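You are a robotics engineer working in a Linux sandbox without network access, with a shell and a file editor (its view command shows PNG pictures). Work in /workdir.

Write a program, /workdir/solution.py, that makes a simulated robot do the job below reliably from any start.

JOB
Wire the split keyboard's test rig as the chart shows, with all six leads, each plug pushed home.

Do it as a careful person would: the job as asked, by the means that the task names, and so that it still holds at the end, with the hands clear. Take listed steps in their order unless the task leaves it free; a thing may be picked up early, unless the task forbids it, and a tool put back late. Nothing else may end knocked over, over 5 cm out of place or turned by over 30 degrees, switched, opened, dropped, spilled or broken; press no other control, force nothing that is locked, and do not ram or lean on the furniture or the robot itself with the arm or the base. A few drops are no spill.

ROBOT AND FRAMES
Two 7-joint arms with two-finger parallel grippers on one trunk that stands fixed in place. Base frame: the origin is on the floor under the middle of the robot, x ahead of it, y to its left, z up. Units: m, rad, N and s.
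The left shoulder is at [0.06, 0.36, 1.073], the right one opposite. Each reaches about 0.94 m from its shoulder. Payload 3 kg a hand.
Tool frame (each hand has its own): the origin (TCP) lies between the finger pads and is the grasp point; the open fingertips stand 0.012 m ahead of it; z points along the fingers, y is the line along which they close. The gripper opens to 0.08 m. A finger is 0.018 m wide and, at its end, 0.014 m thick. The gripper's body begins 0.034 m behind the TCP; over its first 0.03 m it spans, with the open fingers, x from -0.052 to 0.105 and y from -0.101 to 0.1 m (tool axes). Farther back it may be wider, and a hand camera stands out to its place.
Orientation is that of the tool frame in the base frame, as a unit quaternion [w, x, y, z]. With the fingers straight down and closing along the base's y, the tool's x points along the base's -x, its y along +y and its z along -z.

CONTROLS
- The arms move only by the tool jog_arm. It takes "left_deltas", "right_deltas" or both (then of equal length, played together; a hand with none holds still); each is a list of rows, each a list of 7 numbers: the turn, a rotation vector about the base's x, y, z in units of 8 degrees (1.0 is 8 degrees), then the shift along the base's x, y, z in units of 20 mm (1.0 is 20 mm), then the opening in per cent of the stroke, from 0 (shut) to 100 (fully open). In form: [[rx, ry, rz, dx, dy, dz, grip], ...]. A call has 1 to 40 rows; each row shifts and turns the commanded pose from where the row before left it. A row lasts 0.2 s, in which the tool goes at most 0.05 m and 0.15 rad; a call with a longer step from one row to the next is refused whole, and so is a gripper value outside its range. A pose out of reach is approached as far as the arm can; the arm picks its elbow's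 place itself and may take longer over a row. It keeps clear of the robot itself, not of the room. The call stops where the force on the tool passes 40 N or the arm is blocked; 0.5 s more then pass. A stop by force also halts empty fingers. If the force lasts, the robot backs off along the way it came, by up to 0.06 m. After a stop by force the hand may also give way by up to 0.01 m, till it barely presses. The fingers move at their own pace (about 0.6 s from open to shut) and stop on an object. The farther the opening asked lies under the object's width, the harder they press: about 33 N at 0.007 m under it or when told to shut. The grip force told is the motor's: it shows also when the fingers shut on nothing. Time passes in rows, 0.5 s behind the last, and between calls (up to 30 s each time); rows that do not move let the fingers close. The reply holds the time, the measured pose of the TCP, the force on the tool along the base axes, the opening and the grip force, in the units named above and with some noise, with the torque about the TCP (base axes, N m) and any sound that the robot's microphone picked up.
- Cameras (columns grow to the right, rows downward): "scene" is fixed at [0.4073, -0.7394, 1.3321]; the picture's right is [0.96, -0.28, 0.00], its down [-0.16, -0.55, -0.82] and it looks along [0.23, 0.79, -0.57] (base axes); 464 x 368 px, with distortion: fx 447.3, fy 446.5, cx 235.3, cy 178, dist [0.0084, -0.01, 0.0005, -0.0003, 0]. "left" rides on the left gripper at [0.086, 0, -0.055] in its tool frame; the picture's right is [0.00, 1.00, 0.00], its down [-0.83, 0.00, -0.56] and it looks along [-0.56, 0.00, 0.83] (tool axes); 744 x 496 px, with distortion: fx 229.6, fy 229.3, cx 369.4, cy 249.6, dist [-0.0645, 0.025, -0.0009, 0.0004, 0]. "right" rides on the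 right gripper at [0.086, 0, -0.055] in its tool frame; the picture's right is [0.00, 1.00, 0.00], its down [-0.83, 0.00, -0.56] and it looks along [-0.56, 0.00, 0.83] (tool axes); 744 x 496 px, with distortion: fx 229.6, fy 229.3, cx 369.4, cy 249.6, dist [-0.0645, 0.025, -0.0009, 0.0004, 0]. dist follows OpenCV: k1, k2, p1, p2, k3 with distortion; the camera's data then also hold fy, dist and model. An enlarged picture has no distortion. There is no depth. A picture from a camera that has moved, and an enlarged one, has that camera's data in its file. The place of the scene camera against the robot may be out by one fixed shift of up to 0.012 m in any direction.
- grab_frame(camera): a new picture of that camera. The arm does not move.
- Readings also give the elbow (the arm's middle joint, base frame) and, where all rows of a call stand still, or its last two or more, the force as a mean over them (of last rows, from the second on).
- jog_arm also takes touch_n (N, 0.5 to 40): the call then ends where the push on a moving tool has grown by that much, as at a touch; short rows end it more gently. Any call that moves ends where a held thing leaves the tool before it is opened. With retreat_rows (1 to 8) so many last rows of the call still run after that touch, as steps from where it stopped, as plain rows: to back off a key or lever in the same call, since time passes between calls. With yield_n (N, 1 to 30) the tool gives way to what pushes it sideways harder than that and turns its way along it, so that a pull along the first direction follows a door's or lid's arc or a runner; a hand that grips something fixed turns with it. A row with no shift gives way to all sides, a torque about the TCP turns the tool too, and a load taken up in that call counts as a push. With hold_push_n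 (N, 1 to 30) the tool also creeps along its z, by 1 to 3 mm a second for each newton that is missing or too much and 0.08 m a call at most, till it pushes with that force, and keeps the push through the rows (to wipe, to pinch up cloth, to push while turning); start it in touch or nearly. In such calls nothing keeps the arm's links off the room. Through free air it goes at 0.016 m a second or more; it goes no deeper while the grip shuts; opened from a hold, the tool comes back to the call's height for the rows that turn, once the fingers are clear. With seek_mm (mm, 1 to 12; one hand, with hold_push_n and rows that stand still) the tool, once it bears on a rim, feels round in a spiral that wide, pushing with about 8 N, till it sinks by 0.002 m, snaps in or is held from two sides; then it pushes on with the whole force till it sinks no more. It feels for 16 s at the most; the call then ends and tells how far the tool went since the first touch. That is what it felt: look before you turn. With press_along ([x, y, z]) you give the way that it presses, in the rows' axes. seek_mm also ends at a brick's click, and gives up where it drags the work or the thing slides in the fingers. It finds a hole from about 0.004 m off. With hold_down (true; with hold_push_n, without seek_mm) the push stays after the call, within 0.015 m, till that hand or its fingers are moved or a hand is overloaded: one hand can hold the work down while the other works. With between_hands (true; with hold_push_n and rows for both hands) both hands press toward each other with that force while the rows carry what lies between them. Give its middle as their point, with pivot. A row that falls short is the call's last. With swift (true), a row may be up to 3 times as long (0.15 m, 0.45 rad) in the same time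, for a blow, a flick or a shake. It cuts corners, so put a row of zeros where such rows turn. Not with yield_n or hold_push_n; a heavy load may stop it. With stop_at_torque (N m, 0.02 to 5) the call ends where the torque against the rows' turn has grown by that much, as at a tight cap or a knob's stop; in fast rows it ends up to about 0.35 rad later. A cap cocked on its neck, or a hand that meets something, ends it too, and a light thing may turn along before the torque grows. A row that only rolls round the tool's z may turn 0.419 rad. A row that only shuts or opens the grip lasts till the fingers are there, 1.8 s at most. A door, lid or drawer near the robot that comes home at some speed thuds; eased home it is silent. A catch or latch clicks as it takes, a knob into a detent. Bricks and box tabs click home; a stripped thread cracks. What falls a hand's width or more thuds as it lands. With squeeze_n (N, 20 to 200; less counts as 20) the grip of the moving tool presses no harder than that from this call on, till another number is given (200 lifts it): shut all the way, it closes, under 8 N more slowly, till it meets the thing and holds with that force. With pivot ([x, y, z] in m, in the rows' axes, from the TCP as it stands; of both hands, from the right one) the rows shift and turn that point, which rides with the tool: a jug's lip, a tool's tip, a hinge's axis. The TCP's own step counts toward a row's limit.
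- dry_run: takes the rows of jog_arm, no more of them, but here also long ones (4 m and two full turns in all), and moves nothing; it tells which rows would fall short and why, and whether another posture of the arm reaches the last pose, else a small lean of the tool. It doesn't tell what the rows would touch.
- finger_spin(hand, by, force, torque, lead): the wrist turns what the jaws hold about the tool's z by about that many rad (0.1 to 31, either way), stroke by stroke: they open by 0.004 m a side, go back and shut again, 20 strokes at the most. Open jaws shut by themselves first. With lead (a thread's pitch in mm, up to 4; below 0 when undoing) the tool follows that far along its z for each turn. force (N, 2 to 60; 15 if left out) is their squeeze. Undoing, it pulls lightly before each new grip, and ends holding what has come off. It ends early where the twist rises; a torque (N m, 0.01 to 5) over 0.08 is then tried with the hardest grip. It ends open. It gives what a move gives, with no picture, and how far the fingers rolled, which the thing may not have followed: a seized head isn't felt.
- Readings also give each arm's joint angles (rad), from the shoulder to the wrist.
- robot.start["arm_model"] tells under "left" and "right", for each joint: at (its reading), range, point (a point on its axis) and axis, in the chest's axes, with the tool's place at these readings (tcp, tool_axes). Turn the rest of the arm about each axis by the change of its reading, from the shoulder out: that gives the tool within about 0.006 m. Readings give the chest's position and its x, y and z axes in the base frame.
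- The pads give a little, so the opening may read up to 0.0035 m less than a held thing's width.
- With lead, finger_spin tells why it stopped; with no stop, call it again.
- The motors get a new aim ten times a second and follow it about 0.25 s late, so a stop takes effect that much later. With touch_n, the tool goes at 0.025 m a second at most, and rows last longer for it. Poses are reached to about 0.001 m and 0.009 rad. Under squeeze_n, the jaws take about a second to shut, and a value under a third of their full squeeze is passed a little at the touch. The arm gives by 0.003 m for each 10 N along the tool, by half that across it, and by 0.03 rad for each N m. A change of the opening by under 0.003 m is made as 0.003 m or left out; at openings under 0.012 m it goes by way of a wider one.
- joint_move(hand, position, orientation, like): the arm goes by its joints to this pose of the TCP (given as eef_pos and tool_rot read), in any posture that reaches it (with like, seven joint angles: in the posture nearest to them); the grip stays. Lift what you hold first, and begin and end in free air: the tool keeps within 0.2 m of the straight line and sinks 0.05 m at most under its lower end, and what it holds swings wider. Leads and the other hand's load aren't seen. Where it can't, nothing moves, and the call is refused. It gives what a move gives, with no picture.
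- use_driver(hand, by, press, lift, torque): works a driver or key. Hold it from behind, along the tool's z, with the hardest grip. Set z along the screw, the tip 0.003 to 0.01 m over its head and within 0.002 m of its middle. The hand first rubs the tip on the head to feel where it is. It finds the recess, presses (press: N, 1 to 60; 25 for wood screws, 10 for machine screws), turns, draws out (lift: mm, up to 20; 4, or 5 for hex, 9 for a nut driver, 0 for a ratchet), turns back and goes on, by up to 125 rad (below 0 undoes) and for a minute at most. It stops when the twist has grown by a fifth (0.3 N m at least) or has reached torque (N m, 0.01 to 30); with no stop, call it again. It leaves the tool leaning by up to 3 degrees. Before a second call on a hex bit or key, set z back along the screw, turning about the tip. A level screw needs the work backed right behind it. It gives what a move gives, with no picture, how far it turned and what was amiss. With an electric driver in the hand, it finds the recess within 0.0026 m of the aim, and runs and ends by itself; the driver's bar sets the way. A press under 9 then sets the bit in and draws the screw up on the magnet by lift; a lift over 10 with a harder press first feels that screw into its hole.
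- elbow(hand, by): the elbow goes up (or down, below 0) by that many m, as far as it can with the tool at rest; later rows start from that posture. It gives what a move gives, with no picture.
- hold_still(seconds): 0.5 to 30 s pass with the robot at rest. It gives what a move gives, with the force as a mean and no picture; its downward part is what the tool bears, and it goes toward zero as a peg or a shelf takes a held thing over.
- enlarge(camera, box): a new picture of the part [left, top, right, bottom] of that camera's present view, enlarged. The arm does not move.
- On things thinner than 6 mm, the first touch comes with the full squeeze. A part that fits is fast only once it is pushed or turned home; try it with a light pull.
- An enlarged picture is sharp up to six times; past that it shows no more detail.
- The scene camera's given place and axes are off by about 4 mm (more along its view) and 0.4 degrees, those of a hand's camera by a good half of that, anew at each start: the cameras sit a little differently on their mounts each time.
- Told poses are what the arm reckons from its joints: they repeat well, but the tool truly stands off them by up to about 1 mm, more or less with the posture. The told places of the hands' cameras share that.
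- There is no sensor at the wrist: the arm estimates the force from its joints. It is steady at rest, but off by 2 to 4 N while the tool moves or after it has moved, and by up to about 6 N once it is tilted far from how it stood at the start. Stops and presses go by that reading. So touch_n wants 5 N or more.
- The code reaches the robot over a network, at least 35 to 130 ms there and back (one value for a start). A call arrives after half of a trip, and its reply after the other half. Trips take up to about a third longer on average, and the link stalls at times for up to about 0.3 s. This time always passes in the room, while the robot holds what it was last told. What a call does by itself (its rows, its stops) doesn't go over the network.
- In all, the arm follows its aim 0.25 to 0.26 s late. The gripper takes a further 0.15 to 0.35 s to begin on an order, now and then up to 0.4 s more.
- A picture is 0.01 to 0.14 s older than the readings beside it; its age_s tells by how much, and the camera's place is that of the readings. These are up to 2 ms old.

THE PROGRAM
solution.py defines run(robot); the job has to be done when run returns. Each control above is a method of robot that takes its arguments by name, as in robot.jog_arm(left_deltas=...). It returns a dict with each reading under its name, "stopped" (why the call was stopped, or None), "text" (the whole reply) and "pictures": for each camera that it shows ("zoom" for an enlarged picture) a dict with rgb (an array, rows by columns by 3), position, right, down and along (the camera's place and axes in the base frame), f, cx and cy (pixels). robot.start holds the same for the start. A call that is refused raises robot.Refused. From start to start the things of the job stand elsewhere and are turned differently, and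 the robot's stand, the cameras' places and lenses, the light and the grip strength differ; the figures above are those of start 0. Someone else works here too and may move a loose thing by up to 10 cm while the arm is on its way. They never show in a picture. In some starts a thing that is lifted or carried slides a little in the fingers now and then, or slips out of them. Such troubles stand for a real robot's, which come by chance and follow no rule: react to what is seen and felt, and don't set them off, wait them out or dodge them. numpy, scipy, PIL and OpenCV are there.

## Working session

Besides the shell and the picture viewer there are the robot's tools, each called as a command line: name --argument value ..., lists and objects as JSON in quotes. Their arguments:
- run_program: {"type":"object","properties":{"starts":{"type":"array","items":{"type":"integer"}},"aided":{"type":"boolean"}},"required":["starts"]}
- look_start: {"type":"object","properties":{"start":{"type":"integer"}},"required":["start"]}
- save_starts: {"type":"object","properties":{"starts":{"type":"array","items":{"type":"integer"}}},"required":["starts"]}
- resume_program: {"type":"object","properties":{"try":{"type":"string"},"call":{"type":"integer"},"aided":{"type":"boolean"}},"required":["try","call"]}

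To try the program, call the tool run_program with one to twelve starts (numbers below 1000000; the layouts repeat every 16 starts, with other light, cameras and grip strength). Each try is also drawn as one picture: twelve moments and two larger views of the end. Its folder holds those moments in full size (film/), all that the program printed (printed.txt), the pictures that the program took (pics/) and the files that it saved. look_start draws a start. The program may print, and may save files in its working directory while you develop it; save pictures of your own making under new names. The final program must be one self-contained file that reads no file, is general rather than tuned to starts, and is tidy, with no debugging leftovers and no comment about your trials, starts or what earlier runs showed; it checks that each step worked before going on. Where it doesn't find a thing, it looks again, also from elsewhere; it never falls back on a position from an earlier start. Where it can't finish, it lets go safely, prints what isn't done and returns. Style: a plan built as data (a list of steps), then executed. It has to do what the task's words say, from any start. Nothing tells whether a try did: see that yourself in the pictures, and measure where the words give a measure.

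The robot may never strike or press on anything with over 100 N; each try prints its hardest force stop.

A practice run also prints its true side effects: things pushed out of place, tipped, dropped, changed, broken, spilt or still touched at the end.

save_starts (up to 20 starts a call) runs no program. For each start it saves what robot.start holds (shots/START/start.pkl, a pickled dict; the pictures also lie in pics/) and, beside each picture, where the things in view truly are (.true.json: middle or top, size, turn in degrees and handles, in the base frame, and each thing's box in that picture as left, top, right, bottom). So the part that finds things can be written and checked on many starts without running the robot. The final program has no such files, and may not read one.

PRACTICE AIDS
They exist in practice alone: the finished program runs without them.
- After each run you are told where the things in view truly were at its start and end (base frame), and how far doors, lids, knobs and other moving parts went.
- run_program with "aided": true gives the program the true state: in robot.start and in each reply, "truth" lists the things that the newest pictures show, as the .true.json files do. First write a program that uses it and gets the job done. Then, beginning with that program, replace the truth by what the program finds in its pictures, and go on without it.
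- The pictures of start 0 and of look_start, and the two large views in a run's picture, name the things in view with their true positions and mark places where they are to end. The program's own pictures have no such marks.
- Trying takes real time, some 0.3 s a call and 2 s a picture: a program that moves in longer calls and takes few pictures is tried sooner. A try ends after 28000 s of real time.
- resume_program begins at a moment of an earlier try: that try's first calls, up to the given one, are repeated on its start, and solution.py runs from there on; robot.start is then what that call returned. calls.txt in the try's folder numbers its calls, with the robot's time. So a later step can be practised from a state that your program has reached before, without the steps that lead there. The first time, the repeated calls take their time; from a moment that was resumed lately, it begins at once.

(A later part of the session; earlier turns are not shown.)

```bash
cd /workdir && sed -n 1,520p solution.py
```

```text
"""Wires the split keyboard's test rig: six leads, twelve plugs, each pushed home."""
import re
from collections import namedtuple
from contextlib import suppress
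from dataclasses import dataclass
from functools import lru_cache

import cv2
import numpy as np
from scipy.optimize import least_squares
from scipy.spatial import ConvexHull
from scipy.spatial.transform import Rotation

X, Y, Z = np.eye(3)
HANDS = ("left", "right")
SIDE = {"left": 1, "right": -1}


# ---------------------------------------------------------------- geometry

def unit(v):
    return v / np.linalg.norm(v, axis=-1, keepdims=True)


def turn(axis, degrees):
    return Rotation.from_rotvec(np.radians(degrees) * axis).as_matrix()


def turn_between(a, b):
    """The rotation vector that takes attitude a to attitude b."""
    return Rotation.from_matrix(b @ np.swapaxes(a, -1, -2)).as_rotvec()


def attitude(azimuth, tilt, roll=0.0):
    """Fingers down, rolled about themselves, then tilted towards the azimuth (degrees)."""
    return turn(Z, azimuth) @ turn(Y, -tilt) @ turn(Z, roll) @ np.diag([-1.0, 1.0, -1.0])


def heading(v):
    return np.degrees(np.arctan2(v[1], v[0]))


def at_height(p, z):
    return np.array([p[0], p[1], z])


# ---------------------------------------------------------------- the rig

SOCKETS = {   # by ring colour, from left to right
    "red": ("left POWER", "tester POWER L", "tester POWER R", "right POWER"),
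    "yellow": ("left SCAN", "tester SCAN L", "tester SCAN R", "right SCAN"),
    "white": ("left USB", "tester USB"),
    "blue": ("left LINK", "right LINK"),
}
FRONT_ROW = ("left POWER", "left SCAN", "left USB", "left LINK", "tester SCAN L", "tester USB",
             "tester SCAN R", "right LINK", "right SCAN", "right POWER")


def box_of(socket):
    return socket.split()[0]


# ---------------------------------------------------------------- pictures

MAT_TINT = np.array([0.885, 1.0, 0.935], np.float32)   # the bench mat under white light
RING_RADIUS = 0.0096
RING_LOOK = {   # the mix of channels that sets a ring off from its box, and its hole's half sizes
    "red": ((1, -1, 0), (0.0036, 0.0036)),
    "yellow": ((0.5, 0.5, -1), (0.0022, 0.0022)),
    "blue": ((-1, 0, 1), (0.0022, 0.0022)),
    "white": ((0.33, 0.33, 0.33), (0.0026, 0.0064)),
}
CIRCLE = np.array([[np.cos(a), np.sin(a), 0] for a in np.arange(24) * np.pi / 12])


def ramp(value, low, high):
    return np.clip((value - low) / (high - low), 0, 1)


class View:
    """A hand camera's picture, with the camera's place and with colours relative to the mat."""

    def __init__(self, picture, hand, tool_axes, mount=np.zeros(6), mat=None):
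        self.hand, self.tool_axes, self.rgb = hand, tool_axes, picture["rgb"]
        self.told_place = np.array(picture["position"], float)
        self.told_axes = np.array([picture[k] for k in ("right", "down", "along")], float).T
        self.focal = np.array([picture["f"], picture.get("fy", picture["f"])], float)
        self.centre = np.array([picture["cx"], picture["cy"]], float)
        dist = picture.get("dist")
        self.dist = np.zeros(5) if dist is None else np.array(dist, float)
        self.mat, self.maps = mat, {}
        self.hidden = []    # sets of points whose hulls block the view
        self.remount(mount)

    def remount(self, mount):
        """Corrects the camera's place by a shift and a turn, both in tool axes."""
        self.place = self.told_place + self.tool_axes @ mount[:3]
        self.axes = Rotation.from_rotvec(self.tool_axes @ mount[3:]).as_matrix() @ self.told_axes

    def project(self, points):
        p = (np.asarray(points) - self.place) @ self.axes
        depth = np.maximum(p[..., 2], 1e-3)
        x, y = p[..., 0] / depth, p[..., 1] / depth
        k1, k2, p1, p2, k3 = self.dist
        r = np.minimum(x * x + y * y, 9.0)
        gain = 1 + r * (k1 + r * (k2 + r * k3))
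        bent = np.stack([x * gain + 2 * p1 * x * y + p2 * (r + 2 * x * x),
                         y * gain + p1 * (r + 2 * y * y) + 2 * p2 * x * y], -1)
        return self.centre + self.focal * bent

    def shows(self, points, border=0):
        uv = self.project(points)
        return ((uv >= border) & (uv <= np.array(self.rgb.shape[1::-1]) - 1 - border)).all(-1)

    def sample(self, image, points):
        """The image's values where the points are seen."""
        uv = np.clip(self.project(points), -9, 9999).astype(np.float32).reshape(-1, 2)
        rows = np.resize(uv, (len(uv) // 1000 + 1, 1000, 2))
        values = cv2.remap(image, rows, None, cv2.INTER_LINEAR).reshape(-1, *image.shape[2:])
        return values[:len(uv)].reshape(points.shape[:-1] + image.shape[2:])

    def balanced(self):
        """The picture without its colour cast, and with the shadows on the mat evened out."""
        if "balanced" not in self.maps:
            rgb = cv2.GaussianBlur((self.rgb / self.mat).astype(np.float32), (0, 0), 0.4 + self.focal[0] / 1200)
            level = rgb[::4, ::4, 1]
            bare = ((np.ptp(rgb[::4, ::4], axis=-1) < 0.07 * level) & (abs(level - 0.85) < 0.4)).astype(np.float32)
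            total, share = (cv2.GaussianBlur(part, (0, 0), self.focal[0] / 90) + 0.05 for part in (level * bare, bare))
            self.maps["balanced"] = rgb * MAT_TINT / cv2.resize(total / share, rgb.shape[1::-1])[..., None]
        return self.maps["balanced"]

    def tint(self, name):
        """For each pixel, how far it leans towards that lead's colour, and its brightness on a log scale."""
        if ("tint", name) not in self.maps:
            r, g, b = np.moveaxis(self.balanced(), -1, 0)
            level = np.maximum(np.maximum(r, g), b) + 0.25
            if name == "red":
                lean = r - g - 0.6 * np.maximum(g - b, 0)
            elif name == "yellow":
                lean = 1.3 * (np.minimum(r, g) - b)
            elif name == "blue":
                lean = b - (r + g) / 2 - 0.05 * level
            else:
                cast = np.maximum(np.ptp([r, g, b], axis=0) - 0.1 * level, 0) + 3 * np.maximum(g - (r + b) / 2, 0)
                lean = level * (0.12 + 0.4 * np.log(level)) - cast
            self.maps["tint", name] = np.dstack([lean / level, np.log(level - 0.15)]).astype(np.float32)
        return self.maps["tint", name]

    def colour(self, name):
        """For each pixel, from 0 to 1, how much it has that lead's colour."""
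        if name not in self.maps:
            self.maps[name] = ramp(self.tint(name)[..., 0], 0.06, 0.28)
            for points in self.hidden:
                cv2.fillConvexPoly(self.maps[name], cv2.convexHull(self.project(points).astype(np.int32)), 0)
        return self.maps[name]


def level_grid(low, high, z, step):
    xs, ys = np.arange(low[0], high[0], step), np.arange(low[1], high[1], step)
    return np.stack(np.meshgrid(xs, ys, [z], indexing="ij"), -1)[:, :, 0]


def mat_colour(view, low, high, z):
    """The colour that most of that part of the bench has."""
    grid = level_grid(low, high, z, 0.004)
    return np.median(view.sample(view.rgb, grid)[view.shows(grid)], axis=0)


def find_rings(view, colour, low, high, z, step=0.001):
    """The socket rings of one colour in a level rectangle, best first, as (likeness, centre)."""
    grid = level_grid(low, high, z, step)
    rgb = view.sample(view.balanced(), grid)
    weights, hole = RING_LOOK[colour]
    tint = rgb @ np.array(weights, np.float32)
    reach = int(0.0125 / step)
    x, y = np.mgrid[-reach:reach + 1, -reach:reach + 1] * step
    radius = np.hypot(x, y)
    slot = np.maximum(abs(x) - hole[0], abs(y) - hole[1]) if hole[0] != hole[1] else radius - hole[0]
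    drop = 0.6 if colour == "white" else 1    # the box is grey, and lighter than the hole
    model = (1 - drop * ramp(radius - RING_RADIUS, -0.001, 0.001)) * ramp(slot, -0.001, 0.001)
    likeness = np.nan_to_num(cv2.matchTemplate(tint, model.astype(np.float32), cv2.TM_CCOEFF_NORMED))
    peaks = (likeness > 0.72) & (likeness == cv2.dilate(likeness, np.ones((reach, reach), np.uint8)))
    found = []
    for i, j in zip(*np.nonzero(peaks[1:-1, 1:-1])):
        patch = likeness[i:i + 3, j:j + 3].astype(float)
        shift = [(a - c) / (2 * (a - 2 * b + c) - 1e-9) for a, b, c in (patch[:, 1], patch[1])]
        centre = grid[i + 1 + reach, j + 1 + reach] + step * np.array(shift + [0])
        rim, around = centre + 0.0078 * CIRCLE, centre + 0.0122 * CIRCLE
        unbroken = np.sort(view.sample(view.colour(colour), rim))[1] > 0.4
        contrast = np.median(view.sample(view.balanced(), rim).max(-1)) \
            - 1.2 * np.median(view.sample(view.balanced(), around)[:, 1])
        if unbroken and contrast > 0:
            found.append((patch[1, 1], centre))
    return sorted(found, key=lambda ring: -ring[0])


def adjust(sightings, sockets, top):
    """Fits the sockets' places, their height and both cameras' mounts to (view, socket, pixel) sightings."""
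    names = list(sockets)
    views = list({id(view): view for view, _, _ in sightings}.values())
    seen = [([names.index(name) for v, name, _ in sightings if v is view],
             np.array([uv for v, _, uv in sightings if v is view])) for view in views]

    def unpack(x):
        places = np.c_[x[13:].reshape(-1, 2), np.full(len(names), x[12])]
        return dict(zip(HANDS, x[:12].reshape(2, 6))), places

    def misfit(x):
        mounts, places = unpack(x)
        parts = [x[:12] / np.tile([0.003] * 3 + [0.005] * 3, 2), [(x[12] - top) / 0.01]]
        for view, (index, pixels) in zip(views, seen):
            view.remount(mounts[view.hand])
            parts.append((view.project(places[index]) - pixels).ravel() / 0.5)
        return np.concatenate(parts)

    guess = np.r_[np.zeros(12), top, np.array([sockets[name][:2] for name in names]).ravel()]
    best = least_squares(misfit, guess, loss="soft_l1", x_scale=0.001, max_nfev=25)
    error = np.median(np.abs(misfit(best.x)[13:])) * 0.5
    mounts, places = unpack(best.x)
    return mounts, dict(zip(names, places)), error


def identify(views, low, high, top):
    """Names the rings that the views agree on. Returns the sockets and their sightings, or None."""
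    sockets, sightings, rings = {}, [], {colour: [] for colour in SOCKETS}
    for view in views:
        for colour in SOCKETS:
            rings[colour] += [(likeness, view, centre) for likeness, centre in find_rings(view, colour, low, high, top)]
        view.maps.clear()
    for colour, names in SOCKETS.items():
        groups = []
        for ring in rings[colour]:
            group = next((g for g in groups if np.linalg.norm(g[0][2] - ring[2]) < 0.014), None)
            if group is None:
                groups.append(group := [])
            group.append(ring)
        groups = sorted((g for g in groups if len(g) > 1), key=lambda g: -sum(r[0] for r in g))[:len(names)]
        if len(groups) < len(names):
            return None
        for name, group in zip(names, sorted(groups, key=lambda g: -g[0][2][1])):
            sockets[name] = np.median([centre for _, _, centre in group], axis=0)
            sightings += [(view, name, view.project(centre)) for _, view, centre in group]
    row = np.array([sockets[name] for name in FRONT_ROW])
    in_order = np.all(np.diff(row[:, 1]) < -0.025) and np.ptp(row[:, 0]) < 0.06
    return (sockets, sightings) if in_order else None


# ---------------------------------------------------------------- plugs

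Shape = namedtuple("Shape", "pin body wide thin")   # lengths of pin and body, the body's half sizes
SHAPES = {
    "red": Shape(0.009, 0.026, 0.006, 0.006),
    "yellow": Shape(0.014, 0.025, 0.0055, 0.0055),
    "blue": Shape(0.014, 0.025, 0.0055, 0.0055),
    "white": Shape(0.009, 0.026, 0.008, 0.0045),
}
RELIEF = 0.011   # the sleeve between body and cord


@dataclass
class Plug:
    colour: str
    place: np.ndarray    # the middle of the body
    axes: np.ndarray     # columns: towards the pin, across the wide side, across the thin side
    quality: float = 0.0

    @property
    def shape(self):
        return SHAPES[self.colour]

    @property
    def along(self):
        return self.axes[:, 0]

    @property
    def is_round(self):
        return self.shape.wide == self.shape.thin

    @property
    def roll(self):
        """By how many degrees a flat plug is tipped on to its edge."""
        return 0 if self.is_round else np.degrees(np.arctan(self.axes[2, 1] / (self.axes[2, 2] + 1e-9)))

    @property
    def is_tipped(self):
        """Whether it is rolled too far to be gripped by its narrow sides."""
        return abs(self.roll) > 38

    @property
    def tip(self):
        return self.place + self.along * (self.shape.body / 2 + self.shape.pin)

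    @property
    def rear(self):
        return self.place - self.along * self.shape.body / 2

    def centred(self):
        """In the tool frame: this plug, set square and midway between the fingers."""
        along = unit(self.along * [1, 0, 1])
        return Plug(self.colour, self.place * [1, 0, 1], np.c_[along, Y, np.cross(along, Y)])

    def moved(self, shift, axes):
        return Plug(self.colour, shift + axes @ self.place, axes @ self.axes, self.quality)


def plug_axes(azimuth, pitch, roll=0.0):
    """Axes of a plug that points at the azimuth and by the pitch downwards (degrees; arrays allowed)."""
    angles = np.stack(np.broadcast_arrays(azimuth, pitch, roll), -1)
    return Rotation.from_euler("ZYX", angles, degrees=True).as_matrix()


def plug_likeness(view, colour, places, along):
    """For many guessed places of a plug: how well the colour fills body and relief and stays out of their surround."""
    shape = SHAPES[colour]
    half, edge = shape.body / 2, shape.wide + 0.003
    inside = [(a, b) for a in np.linspace(-half + 0.002, half - 0.002, 5) for b in (-0.0034, 0, 0.0034)]
    inside += [(-half - a, 0) for a in (0.003, 0.006, 0.009, 0.012, 0.016)]
    outside = [(a, b) for a in np.linspace(-half, half, 4) for b in (-edge, edge)]
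    outside += [(-half - a, b) for a in (0.007, 0.012) for b in (-0.006, 0.006)]
    outside += [(half + 0.006, b) for b in (-0.004, 0, 0.004)] if colour != "white" else \
        [(half + 0.014, b) for b in (-0.003, 0, 0.003)]
    spots = np.array(inside + outside)
    weights = np.r_[np.full(len(inside), 1 / len(inside)), np.full(len(outside), -1 / len(outside))]
    across = unit(np.cross(along, places - view.place) + 1e-9)
    points = places[:, None] + spots[:, :1] * along + spots[:, 1:] * across[:, None]
    return view.sample(view.colour(colour), points) @ weights


def spot_plugs(view, colour, low, high, z):
    """Plugs that seem to lie level at that height in a rectangle, best first."""
    grid = level_grid(low, high, z, 0.001)
    thickness = cv2.distanceTransform((view.sample(view.colour(colour), grid) > 0.5).astype(np.uint8),
                                      cv2.DIST_L2, 3)
    thick = (thickness > 3.2) & (cv2.dilate(thickness, np.ones((21, 21), np.uint8)) < 17)
    places = grid[::2, ::2][thick[::2, ::2]]
    if not len(places):
        return []
    axes = plug_axes(np.arange(0, 360, 10), 0)
    scores = np.stack([plug_likeness(view, colour, places, along) for along in axes[:, :, 0]], 1)
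    plugs = []
    for k in np.argsort(-scores.max(1)):
        if scores[k].max() < 0.55:
            break
        plug = Plug(colour, places[k], axes[scores[k].argmax()], scores[k].max())
        if all(np.linalg.norm(((plug.place - p.place) @ p.axes / [0.028, 0.010, 1])) > 1 for p in plugs):
            plugs.append(plug)
    return plugs


@lru_cache
def plug_edges(colour, flanks):
    """Short pieces of the edges of body and relief: their middles, their spans and the normals of their two faces."""
    _, body, wide, thin = SHAPES[colour]
    disc = CIRCLE[::2, [2, 0, 1]] * 1.025
    if wide == thin:
        rings = [(body / 2, disc * wide), (0.0011 - body / 2, disc * wide), (-body / 2, disc * (wide - 0.0011))]
    else:
        section = np.array([[0, a * wide, b * thin] for a in (-1, 1) for b in (-1, 1)])
        rings = [(end * (body / 2 - 0.0002), section - np.sign(section) * [0, 0.0001, 0.0002]) for end in (-1, 1)]
    pieces = []
    for part in (rings, [(-body / 2, disc * 0.0039), (-body / 2 - RELIEF, disc * 0.0025)]):
        corners = np.concatenate([ring + x * X for x, ring in part])
        hull = ConvexHull(corners)
        for face, k in np.ndindex(hull.neighbors.shape):
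            normal, other = hull.equations[[face, hull.neighbors[face, k]], :3]
            start, end = corners[np.delete(hull.simplices[face], k)]
            if face < hull.neighbors[face, k] and normal @ other < 0.999 and (flanks or abs(end - start)[0] < 0.02):
                count = int(np.linalg.norm(end - start) / 0.0045) + 1
                span = (end - start) / count * np.sign(np.cross(normal, other) @ (end - start))
                pieces += [(start + (n + 0.5) / count * (end - start), span, normal, other) for n in range(count)]
    return np.array(pieces, np.float32).transpose(1, 0, 2)


def edge_support(view, colour, flanks, places, axes, reach):
    """For many guessed poses: the lengths of the edges in sight, and how much of them the picture bears out."""
    middles, spans, normals, others = plug_edges(colour, flanks)
    sights = middles - np.einsum("ni,nij->nj", view.place - places, axes).astype(np.float32)[:, None]
    facing, other_facing = (sights * normals).sum(-1) < 0, (sights * others).sum(-1) < 0
    crease = facing & other_facing & ((normals * others).sum(-1) < 0.8) & (reach < 0.0008)
    under_cord = middles[:, 0] < 0.001 - SHAPES[colour].body / 2 - RELIEF
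    guess, piece = np.nonzero((facing != other_facing) & ~under_cord | crease)
    facing, crease = facing[guess, piece], crease[guess, piece]
    across = np.cross(spans[piece], unit(sights[guess, piece])) * np.where(facing, -1, 1)[:, None]
    points = places[guess] + np.einsum("nij,nj->ni", axes[guess], middles[piece])
    gripped_box = colour == "white" and not flanks    # its shaded side takes on the colour of the mat
    faint = (np.linalg.norm(middles[piece, 1:], axis=1) < 0.0042) | (crease & (not gripped_box))
    lengths = np.linalg.norm(across, axis=1) * np.where(faint, 0.4, 1)
    outward = reach * np.einsum("nij,nj->ni", axes[guess], unit(across + 1e-9))
    inside, outside = (view.sample(view.tint(colour), points + side * outward) for side in (-1, 1))
    step = inside - outside
    shading = ramp(abs(step[:, 1]), 0.03 + 100 * reach, 0.15 + 200 * reach) * (reach < 0.0008)
    support = np.maximum(shading * np.where(faint | gripped_box, 1, 0.4), ramp(step[:, 0], 0.02, 0.2))
    support *= ramp(inside[:, 1], -0.85, -0.45) if gripped_box else ramp(inside[:, 0], -0.06, 0.04)
    return np.bincount(guess, lengths, len(places)), np.bincount(guess, lengths * support, len(places))


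def fit_plug(views, colour, flanks, pose, low, high, reach, cost):
    """The plug whose edges best fit the views. pose turns rows of numbers between low and high into places and axes."""
    def merit(batch):
        lengths, borne = np.mean([edge_support(view, colour, flanks, *pose(batch), reach) for view in views], axis=0)
        return borne - 0.3 * lengths - abs(batch) @ cost

    dice = np.random.default_rng(0)
    trials = dice.uniform(low, high, (12000, len(low))) * dice.choice([1, 1, 0.3], (12000, 1))
    for reach in np.geomspace(reach, 0.00025, 12):
        merits = np.concatenate([merit(trials[first:first + 1000]) for first in range(0, len(trials), 1000)])
        best = trials[np.argsort(-merits)[:60]]
        a, b, c = best[dice.integers(0, len(best), (3, 800))]
        noise = dice.normal(0, 20 * reach, a.shape) * np.subtract(high, low) * dice.choice([0.3, 0.3, 1, 1, 8], a.shape)
        trials = np.r_[best, np.clip(a + dice.uniform(0, 0.8, (800, 1)) ** 2 * (b - c) + noise, low, high)]
    places, axes = pose(np.median(best[:9], axis=0)[None])
    quality = min(borne[0] / lengths[0] for lengths, borne in
                  (edge_support(view, colour, flanks, places, axes, 0.0004) for view in views))
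    return Plug(colour, places[0], axes[0], quality)


def measure_lying(views, guess):
    """The plug's full pose from two or more views; the guess has to be about right as seen from the first."""
    sight = unit(guess.place - views[0].place)
    ways = np.array([guess.along, np.cross(Z, guess.along), sight / sight[2]])

    def pose(trials):
        return guess.place + trials[:, :3] @ ways, plug_axes(heading(guess.along) + trials[:, 3], *trials[:, 4:].T)

    roll = 0 if guess.is_round else 100
    return fit_plug(views, guess.colour, True, pose, [-0.01, -0.003, -0.003, -25, -25, -roll],
                    [0.01, 0.003, 0.04, 25, 75, roll], 0.003, np.zeros(6))


def is_plugged(view, colour, mouth):
    """Whether the view shows a plug standing in the socket with this mouth."""
    if colour == "white":    # its body hardly stands out from the box, but it hides the ring
        return not find_rings(view, colour, mouth - 0.022, mouth + 0.022, mouth[2], 0.0005)
    feet = level_grid(mouth - 0.012, mouth + 0.013, mouth[2], 0.002).reshape(-1, 1, 3)
    body = np.array([[0, aside, up] for aside in (-0.0035, 0, 0.0035) for up in np.linspace(0.006, 0.024, 6)])
    return view.sample(view.colour(colour), feet + body).mean(1).max() > 0.6


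def measure_held(view, held, place, axes):
    """The plug's pose in the tool frame, from a picture of the fingers and the pose it last had."""
    held, half = held.centred(), held.shape.body / 2
    sight = unit(held.rear - (view.place - place) @ axes)
    ways = np.array([sight, Y, unit(np.cross(sight, Y))])

    def pose(trials):
        turned = Rotation.from_euler("YZ", trials[:, 3:5], degrees=True).as_matrix() @ held.axes \
            @ plug_axes(0, 0, trials[:, 5])
        return place + (held.rear + trials[:, :3] @ ways + half * turned[:, :, 0]) @ axes.T, axes @ turned

    span = np.array([0.02, 0.0013, 0.009, 35, 2, 1e-6 if held.is_round else 7])
    low, high = -span, span.copy()
    high[3] = np.degrees(np.arccos(held.along[2])) - 61    # seen end-on, a plug fits any picture of its rear
    plug = fit_plug([view], held.colour, False, pose, low, high, 0.0007, np.array([5, 0, 2, 7, 1, 1]) / 1000 / span)
    return plug.moved(-axes.T @ place, axes.T)


# ---------------------------------------------------------------- arms

STROKE = 0.08
UPRIGHT = [np.array([0.3, 0.6, 0.0, 1.9, 0.0, 0.9, roll]) for roll in (1.2, -0.8, -2.8)]
TURNED_BACK = UPRIGHT[-1:]    # the hand's camera is on the side away from the robot
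WRIST_OVER = [np.array([0.5 - 0.5 * swivel, 0.9, swivel, 1.7, -2.4, 0.6, -0.3]) for swivel in (0.0, -0.5, -1.0)]


class Setback(Exception):
    """Something did not work out; the step may be tried afresh."""


class Refusal(Setback):
    """The robot or the arm's model ruled a move out."""


class Astray(Setback):
    """A loose plug lies nowhere that it could be taken from."""


def block(xs, ys, zs, spacing=0.012):
    ticks = [np.linspace(a, b, max(2, int(abs(b - a) / spacing) + 1)) for a, b in (xs, ys, zs)]
    points = np.stack(np.meshgrid(*ticks, indexing="ij"), -1).reshape(-1, 3)
    return points[np.any([np.isin(points[:, k], ends) for k, ends in enumerate((xs, ys, zs))], axis=0)]


HAND_BODY = np.concatenate([
    block((-0.016, 0.016), (-0.100, 0.100), (-0.035, -0.045)),            # palm
    block((-0.024, 0.024), (-0.102, 0.102), (-0.055, -0.100), 0.02),
    block((-0.052, -0.029), (-0.018, 0.018), (-0.044, -0.082)),           # box opposite the camera
    [[x, 0, -0.044] for x in np.arange(-0.049, -0.03, 0.003)],
    [[x, y, z] for x, z in ((0.093, -0.050), (0.107, -0.069), (0.075, -0.059), (0.088, -0.082), (0.055, -0.075))
     for y in (-0.014, 0, 0.014)],                                        # camera
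    *[CIRCLE[::2] * 0.044 + [0, 0, z] for z in (-0.111, -0.15)]])         # wrist


def finger_corners(gap):
    """Points on the two fingers in the tool frame, one array for each."""
    profile = (0.012, 0.014), (-0.007, 0.015), (-0.021, 0.020), (-0.035, 0.026)
    finger = np.array([[x, gap / 2 + share * thick, z]
                       for z, thick in profile for x in (-0.009, 0, 0.009) for share in (0, 0.5, 1)])
    return finger, finger * [1, -1, 1]


def box_distance(points, boxes):
    """For each set of points, how far it stays out of all boxes (low and high corners)."""
    points = points[..., None, :].astype(np.float32)
    return np.maximum(boxes[:, 0] - points, points - boxes[:, 1]).max(-1).min((-1, -2))


class Kinematics:
    def __init__(self, start, hand):
        model = start["arm_model"][hand]
        chest, origin = np.array(start["chest axes"], float), np.array(start["chest position"], float)
        self.zero, self.range = np.array(model["at"], float), np.array(model["range"], float)
        self.points = np.array(model["point"]) @ chest + origin
        self.axes = unit(np.array(model["axis"]) @ chest)
        self.tcp = np.array(model["tcp"]) @ chest + origin
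        self.tool = Rotation.from_matrix((np.array(model["tool_axes"]) @ chest).T).as_matrix()
        self.cross = np.cross(np.eye(3), self.axes[:, None])

    def forward(self, joints):
        """For rows of joint angles: the tool's places and axes, and the joints' points and axes."""
        spin, shift = np.tile(np.eye(3), (len(joints), 1, 1)), np.zeros((len(joints), 3))
```

```bash
cd /workdir && sed -n 520,1040p solution.py
```

```text
        spin, shift = np.tile(np.eye(3), (len(joints), 1, 1)), np.zeros((len(joints), 3))
        points, axes = [], []
        for k, angle in enumerate((joints - self.zero).T[:, :, None, None]):
            points.append(spin @ self.points[k] + shift)
            axes.append(spin @ self.axes[k])
            cross = self.cross[k]
            spin = spin @ (np.eye(3) + np.sin(angle) * cross + (1 - np.cos(angle)) * cross @ cross)
            shift = points[k] - spin @ self.points[k]
        return spin @ self.tcp + shift, spin @ self.tool, np.stack(points, 1), np.stack(axes, 1)

    def inverse(self, places, tools, seeds):
        """Joint angles near the seeds for rows of poses, and a strain for each: infinite where out of reach."""
        joints, low, high = np.array(seeds, float), self.range[:, 0] + 0.06, self.range[:, 1] - 0.06
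        low[3] = 0.6
        for n in range(45):
            place, tool, points, axes = self.forward(joints)
            error = np.c_[places - place, 0.3 * turn_between(tool, tools)]
            if n == 44 or (n > 15 and abs(error).max() < 2e-4):
                break
            ease = np.clip(np.minimum(joints - low, high - joints) / 0.3, 0.05, 1)
            jacobian = np.concatenate([np.cross(axes, place[:, None] - points), 0.3 * axes], 2).transpose(0, 2, 1)
            wish = (n < 15) * (0.1 * (seeds - joints) + 0.15 * (1 - ease) * np.sign(low + high - 2 * joints))
            weighted = (jacobian * ease[:, None]).transpose(0, 2, 1)
            rest = error[..., None] - jacobian @ wish[..., None]
            step = wish + (weighted @ np.linalg.solve(jacobian @ weighted + 3e-4 * np.eye(6), rest))[..., 0]
            joints = np.clip(joints + step / np.maximum(1, abs(step).max(1, keepdims=True) / 0.5), low, high)
        tight = 1 - np.clip(np.minimum(joints - low, high - joints) / 0.4, 0, 1)
        strain = (tight ** 2).sum(1) + 0.15 * joints[:, 2] ** 2 + 0.5 * np.maximum(joints[:, 2], 0) ** 2
        return joints, np.where(abs(error).max(1) < 5e-4, strain, np.inf)

    def bulges(self, joints):
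        """The middles of balls that wrap the wrist and the forearm."""
        place, tool, points, axes = self.forward(joints)
        wrist, elbow = points[:, 5], points[:, 3]
        return np.stack([place - 0.2 * tool[:, :, 2], wrist + 0.04 * axes[:, 5], wrist - 0.04 * axes[:, 5],
                         0.7 * wrist + 0.3 * elbow, 0.35 * wrist + 0.65 * elbow, elbow], 1)


class Hand:
    """One arm with its gripper and camera."""

    def __init__(self, station, name):
        self.station, self.name = station, name
        self.kinematics = Kinematics(station.readings, name)
        self.opening = self.gap
        self.mount, self.mat = np.zeros(6), None
        self.held = None    # the plug between the fingers, in the tool frame
        self.width = 0.0    # the gap that it left when it was gripped

    def reading(self, key):
        return np.array(self.station.readings[f"{self.name}_{key}"], float)

    @property
    def place(self):
        return self.reading("eef_pos")

    @property
    def axes(self):
        return Rotation.from_quat(np.roll(self.reading("tool_rot"), -1)).as_matrix()

    @property
    def joints(self):
        return self.reading("joint angles")

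    @property
    def force(self):
        return self.reading("wrist_force")

    @property
    def shoulder(self):
        return self.kinematics.points[1]

    @property
    def gap(self):
        return float(self.reading("finger_gap"))

    def clearance(self, places, tools, joints=None, gap=None):
        """For rows of poses, the room (m) that is left beyond a safe margin."""
        boxes, bench = self.station.obstacles(), self.station.bench
        fingers = np.concatenate(finger_corners(self.gap if gap is None else gap))
        body, fingers = (places[:, None] + part @ tools.transpose(0, 2, 1) for part in (HAND_BODY, fingers))
        room = [box_distance(body, boxes) - 0.0015, body[..., 2].min(1) - bench - 0.014,
                box_distance(fingers, boxes) - 0.001, fingers[..., 2].min(1) - bench + 0.004]
        if joints is not None:
            balls = self.kinematics.bulges(joints)
            room += [box_distance(balls, boxes) - 0.06, balls[..., 2].min(1) - bench - 0.07]
        return np.min(room, axis=0)

    def postures(self, places, tools, seeds, gap=None):
        """For rows of poses, the easiest joint angles and their strain: infinite where there are none that clear."""
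        count = len(seeds)
        places, tools = np.repeat(places, count, 0), np.repeat(tools, count, 0)
        joints, strain = self.kinematics.inverse(places, tools, np.tile(seeds, (len(places) // count, 1)))
        found = np.isfinite(strain)
        if found.any():
            strain[found] += np.where(self.clearance(places[found], tools[found], joints[found], gap) > 0, 0, np.inf)
        best = strain.reshape(-1, count).argmin(1) + np.arange(0, len(strain), count)
        return joints[best], strain[best]

    def jog(self, *poses, pace=0.04, opening=None, **options):
        """Straight moves through (place, axes) poses, at one pace (m a row) or one each. Returns what stopped them."""
        self.opening = self.opening if opening is None else opening
        grip, rows = float(np.clip(100 * self.opening / STROKE, 0, 100)), []
        place, axes = self.place, self.axes
        poses = poses or [(place, axes)]
        for (next_place, next_axes), step in zip(poses, np.resize(pace, len(poses))):
            shift, spin = next_place - place, turn_between(axes, next_axes)
            count = int(max(np.linalg.norm(shift) / step, np.linalg.norm(spin) / 0.14)) + 1
            rows += [np.r_[spin / count / np.radians(8), shift / count / 0.02, grip].tolist()] * count
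            place, axes = next_place, next_axes
        for first in range(0, len(rows), 40):
            stopped = self.station.call("jog_arm", **{f"{self.name}_deltas": rows[first:first + 40]}, **options)
            if stopped:
                return stopped
        return None

    def glide(self, *poses, **options):
        """A jog through free air that has to arrive."""
        stopped = self.jog(*poses, **options)
        if not stopped and np.linalg.norm(self.place - poses[-1][0]) > 0.004:    # a push leaves the aim off the tool
            stopped = self.jog(poses[-1], pace=0.01)
        self.confirm(stopped, poses[-1][0])

    def move_joints(self, place, axes, joints):
        """One joint move; says whether the robot accepted it."""
        try:
            stopped = self.station.call("joint_move", hand=self.name, position=place.tolist(), like=joints.tolist(),
                                        orientation=np.roll(Rotation.from_matrix(axes).as_quat(), 1).tolist())
        except Refusal:
            return False
        self.confirm(stopped, place)
        return True

    def swing(self, place, axes, seeds):
        """A move by the joints: in two halves if it is refused whole, and higher up if the way is not clear."""
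        start, start_axes = self.place, self.axes
        for rise in (0, 0.07, 0.15) if self.held else (0, 0.07, 0.15, 0.25):
            height = max(start[2], place[2]) + rise
            begin, end = (at_height(start, height), at_height(place, height)) if rise else (start, place)
            (first,), (first_strain,) = self.postures(begin[None], start_axes[None], [self.joints])
            (last,), (last_strain,) = self.postures(end[None], axes[None], seeds)
            if np.isinf(last_strain) or (rise and np.isinf(first_strain)):
                continue
            path = np.linspace(first if rise else self.joints, last, 17)[1:]
            places, tools = self.kinematics.forward(path)[:2]
            if self.clearance(places, tools, path).min() < 0.004:
                continue
            if rise:
                self.glide((begin, start_axes))
            if self.move_joints(end, axes, last) or \
                    self.move_joints(places[7], tools[7], path[7]) and self.move_joints(end, axes, last):
                if rise:
                    self.glide((place, axes))
                return
            start, start_axes = self.place, self.axes
        raise Refusal(f"the {self.name} arm has no clear way")

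    def straight_way(self, *poses, opening=None):
        """For straight moves through the poses: the last joint angles, and the greatest strain on the way."""
        shares, places, tools = np.linspace(0, 1, 9)[1:, None], [], []
        for (place, axes), (next_place, next_axes) in zip([(self.place, self.axes), *poses], poses):
            places.append(place + shares * (next_place - place))
            tools.append(Rotation.from_rotvec(shares * turn_between(axes, next_axes)).as_matrix() @ axes)
        joints, strain = self.postures(np.concatenate(places), np.concatenate(tools), [self.joints], opening)
        keeps_posture = abs(np.diff(np.r_[[self.joints], joints], axis=0)).max() < 0.4
        return joints[-1], strain.max() if keeps_posture else np.inf

    def can_glide(self, *poses):
        return np.isfinite(self.straight_way(*poses)[1])

    def go(self, place, axes, seeds, opening=None):
        """To a pose in free air: straight if the arm can keep its posture with ease, else by the joints."""
        joints, strain = self.straight_way((place, axes), opening=opening)
        same_wrist = any((joints[4] > -1.2) == (seed[4] > -1.2) and abs(joints[6] - seed[6]) < 3 for seed in seeds)
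        if strain < 1.0 and same_wrist:
            self.glide((place, axes), opening=opening)
            return
        self.swing(place, axes, seeds)
        if opening is not None and abs(opening - self.opening) > 0.001:
            self.jog(opening=opening)

    def hold(self, plug):
        self.held, self.width = plug, self.gap

    def confirm(self, stopped, place):
        if self.held and self.gap < 0.4 * self.width:
            self.held = None
            raise Setback("the plug slipped out of the fingers")
        if stopped or np.linalg.norm(self.place - place) > 0.01:
            raise Setback(f"the {self.name} arm fell short: {stopped}")

    def picture(self, around=None, size=0.045):
        """The camera's whole view, or an enlargement of what lies within the size of the point."""
        self.station.settle()
        if around is None:
            picture = self.station.ask("grab_frame", camera=self.name)["pictures"][self.name]
        else:
            lens = self.lens()
            uv = lens.project(around + size * np.r_[np.eye(3), -np.eye(3)])
            limit = np.array(lens.rgb.shape[1::-1])
            low = np.clip(uv.min(0), 0, limit - 40)
            high = np.clip(uv.max(0), low + 40, limit)
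            box = [int(v) for v in np.r_[low, high]]
            picture = self.station.ask("enlarge", camera=self.name, box=box)["pictures"]["zoom"]
        view = View(picture, self.name, self.axes, self.mount, self.mat)
        parts = [finger * [1.1, 1.04, 1] for finger in finger_corners(self.gap)]
        if self.held:
            parts.append(self.held.place + block((-0.013, 0.013), (-0.005, 0.005), (-0.004, 0.004)) @ self.held.axes.T)
        view.hidden = [self.place + part @ self.axes.T for part in parts]
        return view

    def lens(self):
        """The camera as it stands now, without a new picture."""
        start = self.station.robot.start
        picture = dict(start["pictures"][self.name])
        spin = self.axes @ Rotation.from_quat(np.roll(start[f"{self.name}_tool_rot"], -1)).as_matrix().T
        picture["position"] = self.place + spin @ (np.array(picture["position"]) - start[f"{self.name}_eef_pos"])
        picture.update({key: spin @ picture[key] for key in ("right", "down", "along")})
        return View(picture, self.name, self.axes, self.mount)


class Station:
    """The robot, and what it knows of the bench and the rig."""

    def __init__(self, robot):
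        self.robot, self.readings = robot, robot.start
        self.hands = {name: Hand(self, name) for name in HANDS}
        self.sockets = {}       # name: the middle of its mouth
        self.filled = set()     # the sockets that hold their plug
        self.mirages = []       # where something seemed to be a plug but could not be measured as one
        self.heard = set()      # the sounds that nobody has dealt with yet
        self.at_rest = True
        self.top = 0.78         # the height of the rig's boxes, until it is measured

    @property
    def bench(self):
        return self.top - 0.04

    @property
    def middle(self):
        return self.sockets["tester USB"]

    def ask(self, tool, **arguments):
        """Calls the robot and notes what it heard."""
        try:
            reply = getattr(self.robot, tool)(**arguments)
        except self.robot.Refused as refusal:
            raise Refusal(f"{tool} was refused: {refusal}") from refusal
        for line in reply["text"].splitlines():
            if "heard" in line:
                self.heard |= {sound for sound in ("snap", "pop") if sound in line}
        return reply

    def call(self, tool, **arguments):
        """A call that brings new readings. Returns what stopped it."""
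        self.readings, self.at_rest = self.ask(tool, **arguments), tool == "hold_still"
        return self.readings["stopped"]

    def settle(self):
        if not self.at_rest:
            self.call("hold_still", seconds=0.5)

    def row(self, socket):
        """The front-row sockets of the box that has this socket, from left to right."""
        return np.array([self.sockets[name] for name in FRONT_ROW if box_of(name) == box_of(socket)])

    def obstacles(self):
        """Boxes (low and high corners) around the rig, the plugs in it and the furniture beside it."""
        if not self.sockets:
            return np.array([[[0.3, -1, 0], [2, 1, self.top + 0.03]]], np.float32)
        x, y, top = self.middle
        boxes = [((x + 0.13, y - 0.3, 0), (2, 2, top + 0.24)),                  # the charts
                 ((x - 0.12, -2, 0), (2, y - 0.40, top + 0.20)),                # the cabinet
                 ((x, -2, 0), (2, y - 0.45, top + 0.35)),                       # what stands on it
                 ((x - 0.24, y + 0.315, 0), (x - 0.115, 2, top - 0.012)),       # the tray
                 ((x - 0.24, y + 0.345, 0), (2, 2, top - 0.012))]               # its neighbours
        for name in ("left", "tester", "right"):
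            row = self.row(name)
            low, high = row.min(0), row.max(0)
            boxes.append(((low[0] - 0.019, low[1] - 0.026, 0), (2, high[1] + 0.026, top)))
            if name != "tester":
                boxes.append(((low[0] + 0.03, low[1] - 0.01, 0), (2, high[1] + 0.01, top + 0.016)))
        boxes += [(self.sockets[name] - [0.007, 0.008, 0], self.sockets[name] + [0.007, 0.008, 0.04])
                  for name in self.filled]
        return np.array(boxes, np.float32)


# ---------------------------------------------------------------- finding the rig

PARKED = np.array([0.37, 0.50, 0.97])


def park(hand):
    place = PARKED * [1, SIDE[hand.name], 1]
    if np.linalg.norm(hand.place - place) > 0.02:
        hand.go(place, attitude(-45 * SIDE[hand.name], 45), UPRIGHT, STROKE)


def take_turn(station, name):
    """That hand, with the other one out of its way."""
    for hand in station.hands.values():
        if hand.name != name:
            park(hand)
    return station.hands[name]


def look_at_rig(station, centre, looks):
    """Pictures from both hands; a look is (ahead, outward, height, tilt, roll) from the centre."""
    views = []
    for name in HANDS:
        hand, side = take_turn(station, name), SIDE[name]
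        for ahead, outward, height, tilt, roll in looks:
            hand.go(centre + [ahead, side * outward, height], attitude(0, tilt, side * roll),
                    WRIST_OVER if roll == 180 else UPRIGHT, STROKE)
            view = hand.picture()
            if hand.mat is None:
                hand.mat = mat_colour(view, centre + [-0.2, -0.15, 0], centre + [-0.08, 0.15, 0], station.bench)
                view.mat = hand.mat
            views.append(view)
    return views


def survey(station):
    """Finds the twelve sockets and calibrates the hand cameras on them."""
    centre, views, found = np.array([0.74, 0.0, station.top]), [], None
    low, high = centre - [0.16, 0.45, 0], centre + [0.2, 0.45, 0]
    for ahead, outward, roll in ((-0.07, 0.05, 0), (-0.04, 0.10, 25), (-0.10, 0.0, -25)):
        views += look_at_rig(station, centre, [(ahead, outward, 0.19, 10, roll),
                                               (ahead, outward + 0.1, 0.17, 20, roll)])
        found = identify(views, low, high, station.top)
        if found:
            break
    if not found:
        raise Setback("the rig's sockets were not found")
    station.sockets = found[0]
    for outward in (0.08, 0.11, 0.05):
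        views = look_at_rig(station, station.middle, [(-0.07, outward, 0.12, 10, -50), (-0.07, outward, 0.12, 10, 60),
                                                      (-0.07, 0.02, 0.08, 70, 180)]) + views
        found = identify(views, station.middle - [0.05, 0.28, 0], station.middle + [0.08, 0.28, 0], station.top)
        if found:
            mounts, sockets, error = adjust(found[1], found[0], station.top)
            if error < 0.4:
                station.sockets, station.top = sockets, sockets["tester USB"][2]
                for name, hand in station.hands.items():
                    hand.mount = mounts[name]
                return
    raise Setback("the rig's sockets could not be measured")


# ---------------------------------------------------------------- taking a plug

GRIP_BACK = 0.0175   # the grip, behind the body's front
GRIP_DEPTH = 0.0085  # the plug's axis, ahead of the TCP
CORD_HEIGHT = 0.004
TAUT = 0.30          # this far from its lead's socket, a plug draws the cord nearly straight
ARM_ROOM = 0.47      # nearer to its shoulder than this, an arm cannot lay a lead
EDGE_LAYS = (        # for a plug that lies on its edge: its place from its lead's socket, and its skew to the cord
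    (-0.22, 0, 0), (-0.175, 0.045, -80), (-0.22, -0.14, 0), (-0.16, -0.03, -60), (-0.22, 0.14, 0), (-0.175, -0.045, 80))


@dataclass
class Lead:
    colour: str
    ends: tuple                 # its two sockets
    laid: np.ndarray = None     # where a plug of it was last laid down
    tippings: int = 0           # how often a plug of it was found on its edge

    def anchor(self, station):
        """The mouth of the socket that already holds this lead, if there is one."""
        return next((station.sockets[end] for end in self.ends if end in station.filled), None)

    def onward(self, station, socket):
        """Along y, the way from this socket to the lead's other one."""
        return np.sign(sum(station.sockets[end][1] - station.sockets[socket][1] for end in self.ends))


def grip_angles(socket, anchored):
    """Between fingers and plug, best first. Over the back row the hand has to slope; over a rising cord it must not."""
    if socket not in FRONT_ROW:
        return 62, 65, 68
    return (75, 79, 70) if anchored else (72, 76, 68)


def nominal_hold(colour, angle):
    along = turn(Y, -angle) @ Z
    place = GRIP_DEPTH * Z + along * (GRIP_BACK - SHAPES[colour].body / 2)
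    return Plug(colour, place, np.c_[along, Y, np.cross(along, Y)])


def plugging_attitude(hand, held, socket):
    """The hand's attitude that sets the held plug upright in the socket, with its joint angles and their strain."""
    station = hand.station
    first, last = station.row(socket)[[0, -1]]
    swings = np.array([0, 6, -6, 12, -12, 18, -18] if held.is_round else [0, 2, -2, 4, -4])
    along = unit(held.along * [1, 0, 1])
    across = Y if held.is_round else unit(held.axes[:, 1] - along * (along @ held.axes[:, 1]))
    in_hand = np.array([along, across, np.cross(along, across)])
    for lean in (0, 2, 4, 6):    # a slight lean lifts the hand off the box's edge
        tools = turn(Y, lean) @ plug_axes(heading(first - last) + 90 + swings, 90) @ in_hand
        places = station.sockets[socket] + [0.002, 0, -held.shape.pin] - tools @ held.tip
        joints, strain = hand.postures(places, tools, WRIST_OVER, 2 * held.shape.wide + 0.008)
        strain += abs(swings) / 30 + lean / 10
        if np.isfinite(strain).any():
            break
    best = strain.argmin()
    return tools[best], joints[best], strain[best]


def choose_hand(station, lead, socket, spot):
    """The hand that most easily reaches both the socket and the plug's place."""
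    hold = nominal_hold(lead.colour, grip_angles(socket, lead.anchor(station) is not None)[0])

    def effort(hand):
        reach = hand.postures(at_height(spot, station.top + 0.06)[None], attitude(0, 15)[None], UPRIGHT, 0.02)[1][0]
        parked = abs(hand.place[1]) > PARKED[1] - 0.02
        return min(plugging_attitude(hand, hold, socket)[2], 10) + reach + 0.15 * parked - SIDE[hand.name] * spot[1]

    return take_turn(station, min(station.hands.values(), key=effort).name)


def cord_cover(view, points, colours=SOCKETS):
    return np.max([view.sample(view.colour(name), points) for name in colours], axis=0)


def cover_beside(view, plug, bench, behind):
    """How much other leads cover the bench beside a finger-wide piece of the plug: (distances, shares)."""
    along, across = unit(plug.along * [1, 1, 0]), unit(np.cross(Z, plug.along))
    ahead, aside = np.meshgrid(np.linspace(-0.01, 0.01, 21) - behind, np.arange(0.0025, 0.028, 0.001))
    cover = 0
    for sign in (-1, 1):
        edge = at_height(plug.place, bench + CORD_HEIGHT / 2) + sign * plug.shape.wide * across
        points = edge + ahead[..., None] * along + sign * aside[..., None] * across
        passing = abs(unit(np.cross(points - view.place, plug.along)) @ (plug.place - view.place))
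        cover += (cord_cover(view, points) * (passing > plug.shape.wide + 0.003)).mean(1)    # seen past the plug
    return aside[:, 0], cover


def elbow_room(view, plug, bench):
    """How far to both sides of the plug's body the bench is bare of cords."""
    aside, cover = cover_beside(view, plug, bench, 0.005)
    return aside[np.argmax(np.r_[cover[:-1] > 0.15, True])]


def look_down(hand, y, azimuth):
    """A picture of the bench in front of the rig."""
    x, _, top = hand.station.middle
    tilt, ahead = (-10, -0.16) if azimuth == 0 else (0, -0.15)
    hand.go(np.array([x + ahead, y, top + 0.13]), attitude(azimuth, tilt), UPRIGHT, STROKE)
    return hand.picture()


def loose_plugs(view, station, colour):
    x, y, _ = station.middle
    low, high = max(view.place[1] - 0.25, y - 0.36), min(view.place[1] + 0.25, y + 0.36)
    plugs = spot_plugs(view, colour, (x - 0.33, low), (x + 0.05, high), station.bench + SHAPES[colour].thin)
    return [plug for plug in plugs
            if plug.quality > 0.72 and (plug.place[0] < x - 0.015 or abs(plug.place[1] - y) > 0.26)
            and sum(np.linalg.norm(plug.place - mirage) < 0.015 for mirage in station.mirages) < 2]


def could_be_mate(station, lead, plug):
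    """Whether the plug can be the plugged lead's other end. While a like lead is loose, one facing the rig is not."""
    rival = set(SOCKETS[lead.colour]) - set(lead.ends) - station.filled
    return np.linalg.norm(plug.place - lead.anchor(station)) < 0.33 and (plug.along[0] < 0.4 or not rival)


def find_plug(station, lead, socket):
    """Looks for the plug that is to go into the socket. Returns a rough pose, and the view of the bench."""
    anchor, (x, y, _) = lead.anchor(station), station.middle
    between = np.mean([station.sockets[end][1] for end in lead.ends])
    spot = np.array([x - 0.12, between, station.bench]) if lead.laid is None else lead.laid
    hand = choose_hand(station, lead, socket, spot)
    facing = 0 if anchor is None else 180
    for shift, azimuth in ((0, facing), (0, 180 - facing), (0.12, 0), (-0.12, 0), (0.24, 0), (-0.24, 0)):
        if abs(spot[1] + shift - y) > 0.3:
            continue
        with suppress(Refusal):
            view = look_down(hand, spot[1] + shift, azimuth)
            plugs = [plug for plug in loose_plugs(view, station, lead.colour)
                     if anchor is None or could_be_mate(station, lead, plug)]
            if plugs:
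                break
    else:
        raise Astray(f"no loose {lead.colour} plug was found")
    plugs = [plug for plug in plugs if plug.quality > max(p.quality for p in plugs) - 0.2]
    if anchor is not None:
        return min(plugs, key=lambda p: np.linalg.norm(p.place - spot) - 0.06 * p.along @ unit(p.place - anchor)), view
    if lead.laid is None and len(SOCKETS[lead.colour]) > 2:    # of two like leads, the one on this side
        spot = max(plugs, key=lambda plug: (between - y) * plug.place[1]).place
    nearest = min(plugs, key=lambda plug: np.linalg.norm(plug.place - spot))
    pair = [plug for plug in plugs if np.linalg.norm(plug.place - nearest.place) < 0.08]
    return max(pair, key=lambda p: min(elbow_room(view, p, station.bench), 0.021)
               + 0.02 * lead.onward(station, socket) * p.place[1]), view


def examine(hand, guess):
    """Measures a lying plug from two sides. Returns it, or None, and the view from most nearly above."""
    station, axes, views = hand.station, attitude(heading(guess.along), 8), []
    over = guess.place + 0.06 * guess.along + 0.09 * Z
    inward = axes[:, 1] * np.sign(axes[:, 1] @ (station.middle - 0.2 * X - over))
    places = over + np.outer([0.07, -0.005], inward)
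    foremost = places[:, 0].max() + (HAND_BODY @ axes[0]).max()
    for place in places - X * max(foremost - station.middle[0] + 0.01, 0):    # cords arch over the rig
        hand.go(place, axes, UPRIGHT, STROKE)
        views.insert(0, hand.picture(guess.place, 0.045))
    seen = spot_plugs(views[0], guess.colour, guess.place - 0.035, guess.place + 0.035, guess.place[2])
    if seen:
        plug = measure_lying(views, min(seen, key=lambda p: np.linalg.norm(p.place - guess.place) - 0.03 * p.quality))
        if plug.quality > 0.45:
            return plug, views[0]
    station.mirages.append(guess.place)
    return None, views[0]


def lowest_fingertip(place, axes, gap):
    return (place + np.concatenate(finger_corners(gap)) @ axes.T)[:, 2].min()


def grasp_pose(station, plug, angle):
    """The hand's pose for gripping a lying plug, with the camera on the cord's side."""
    across = unit(np.cross(Z, plug.along))
```

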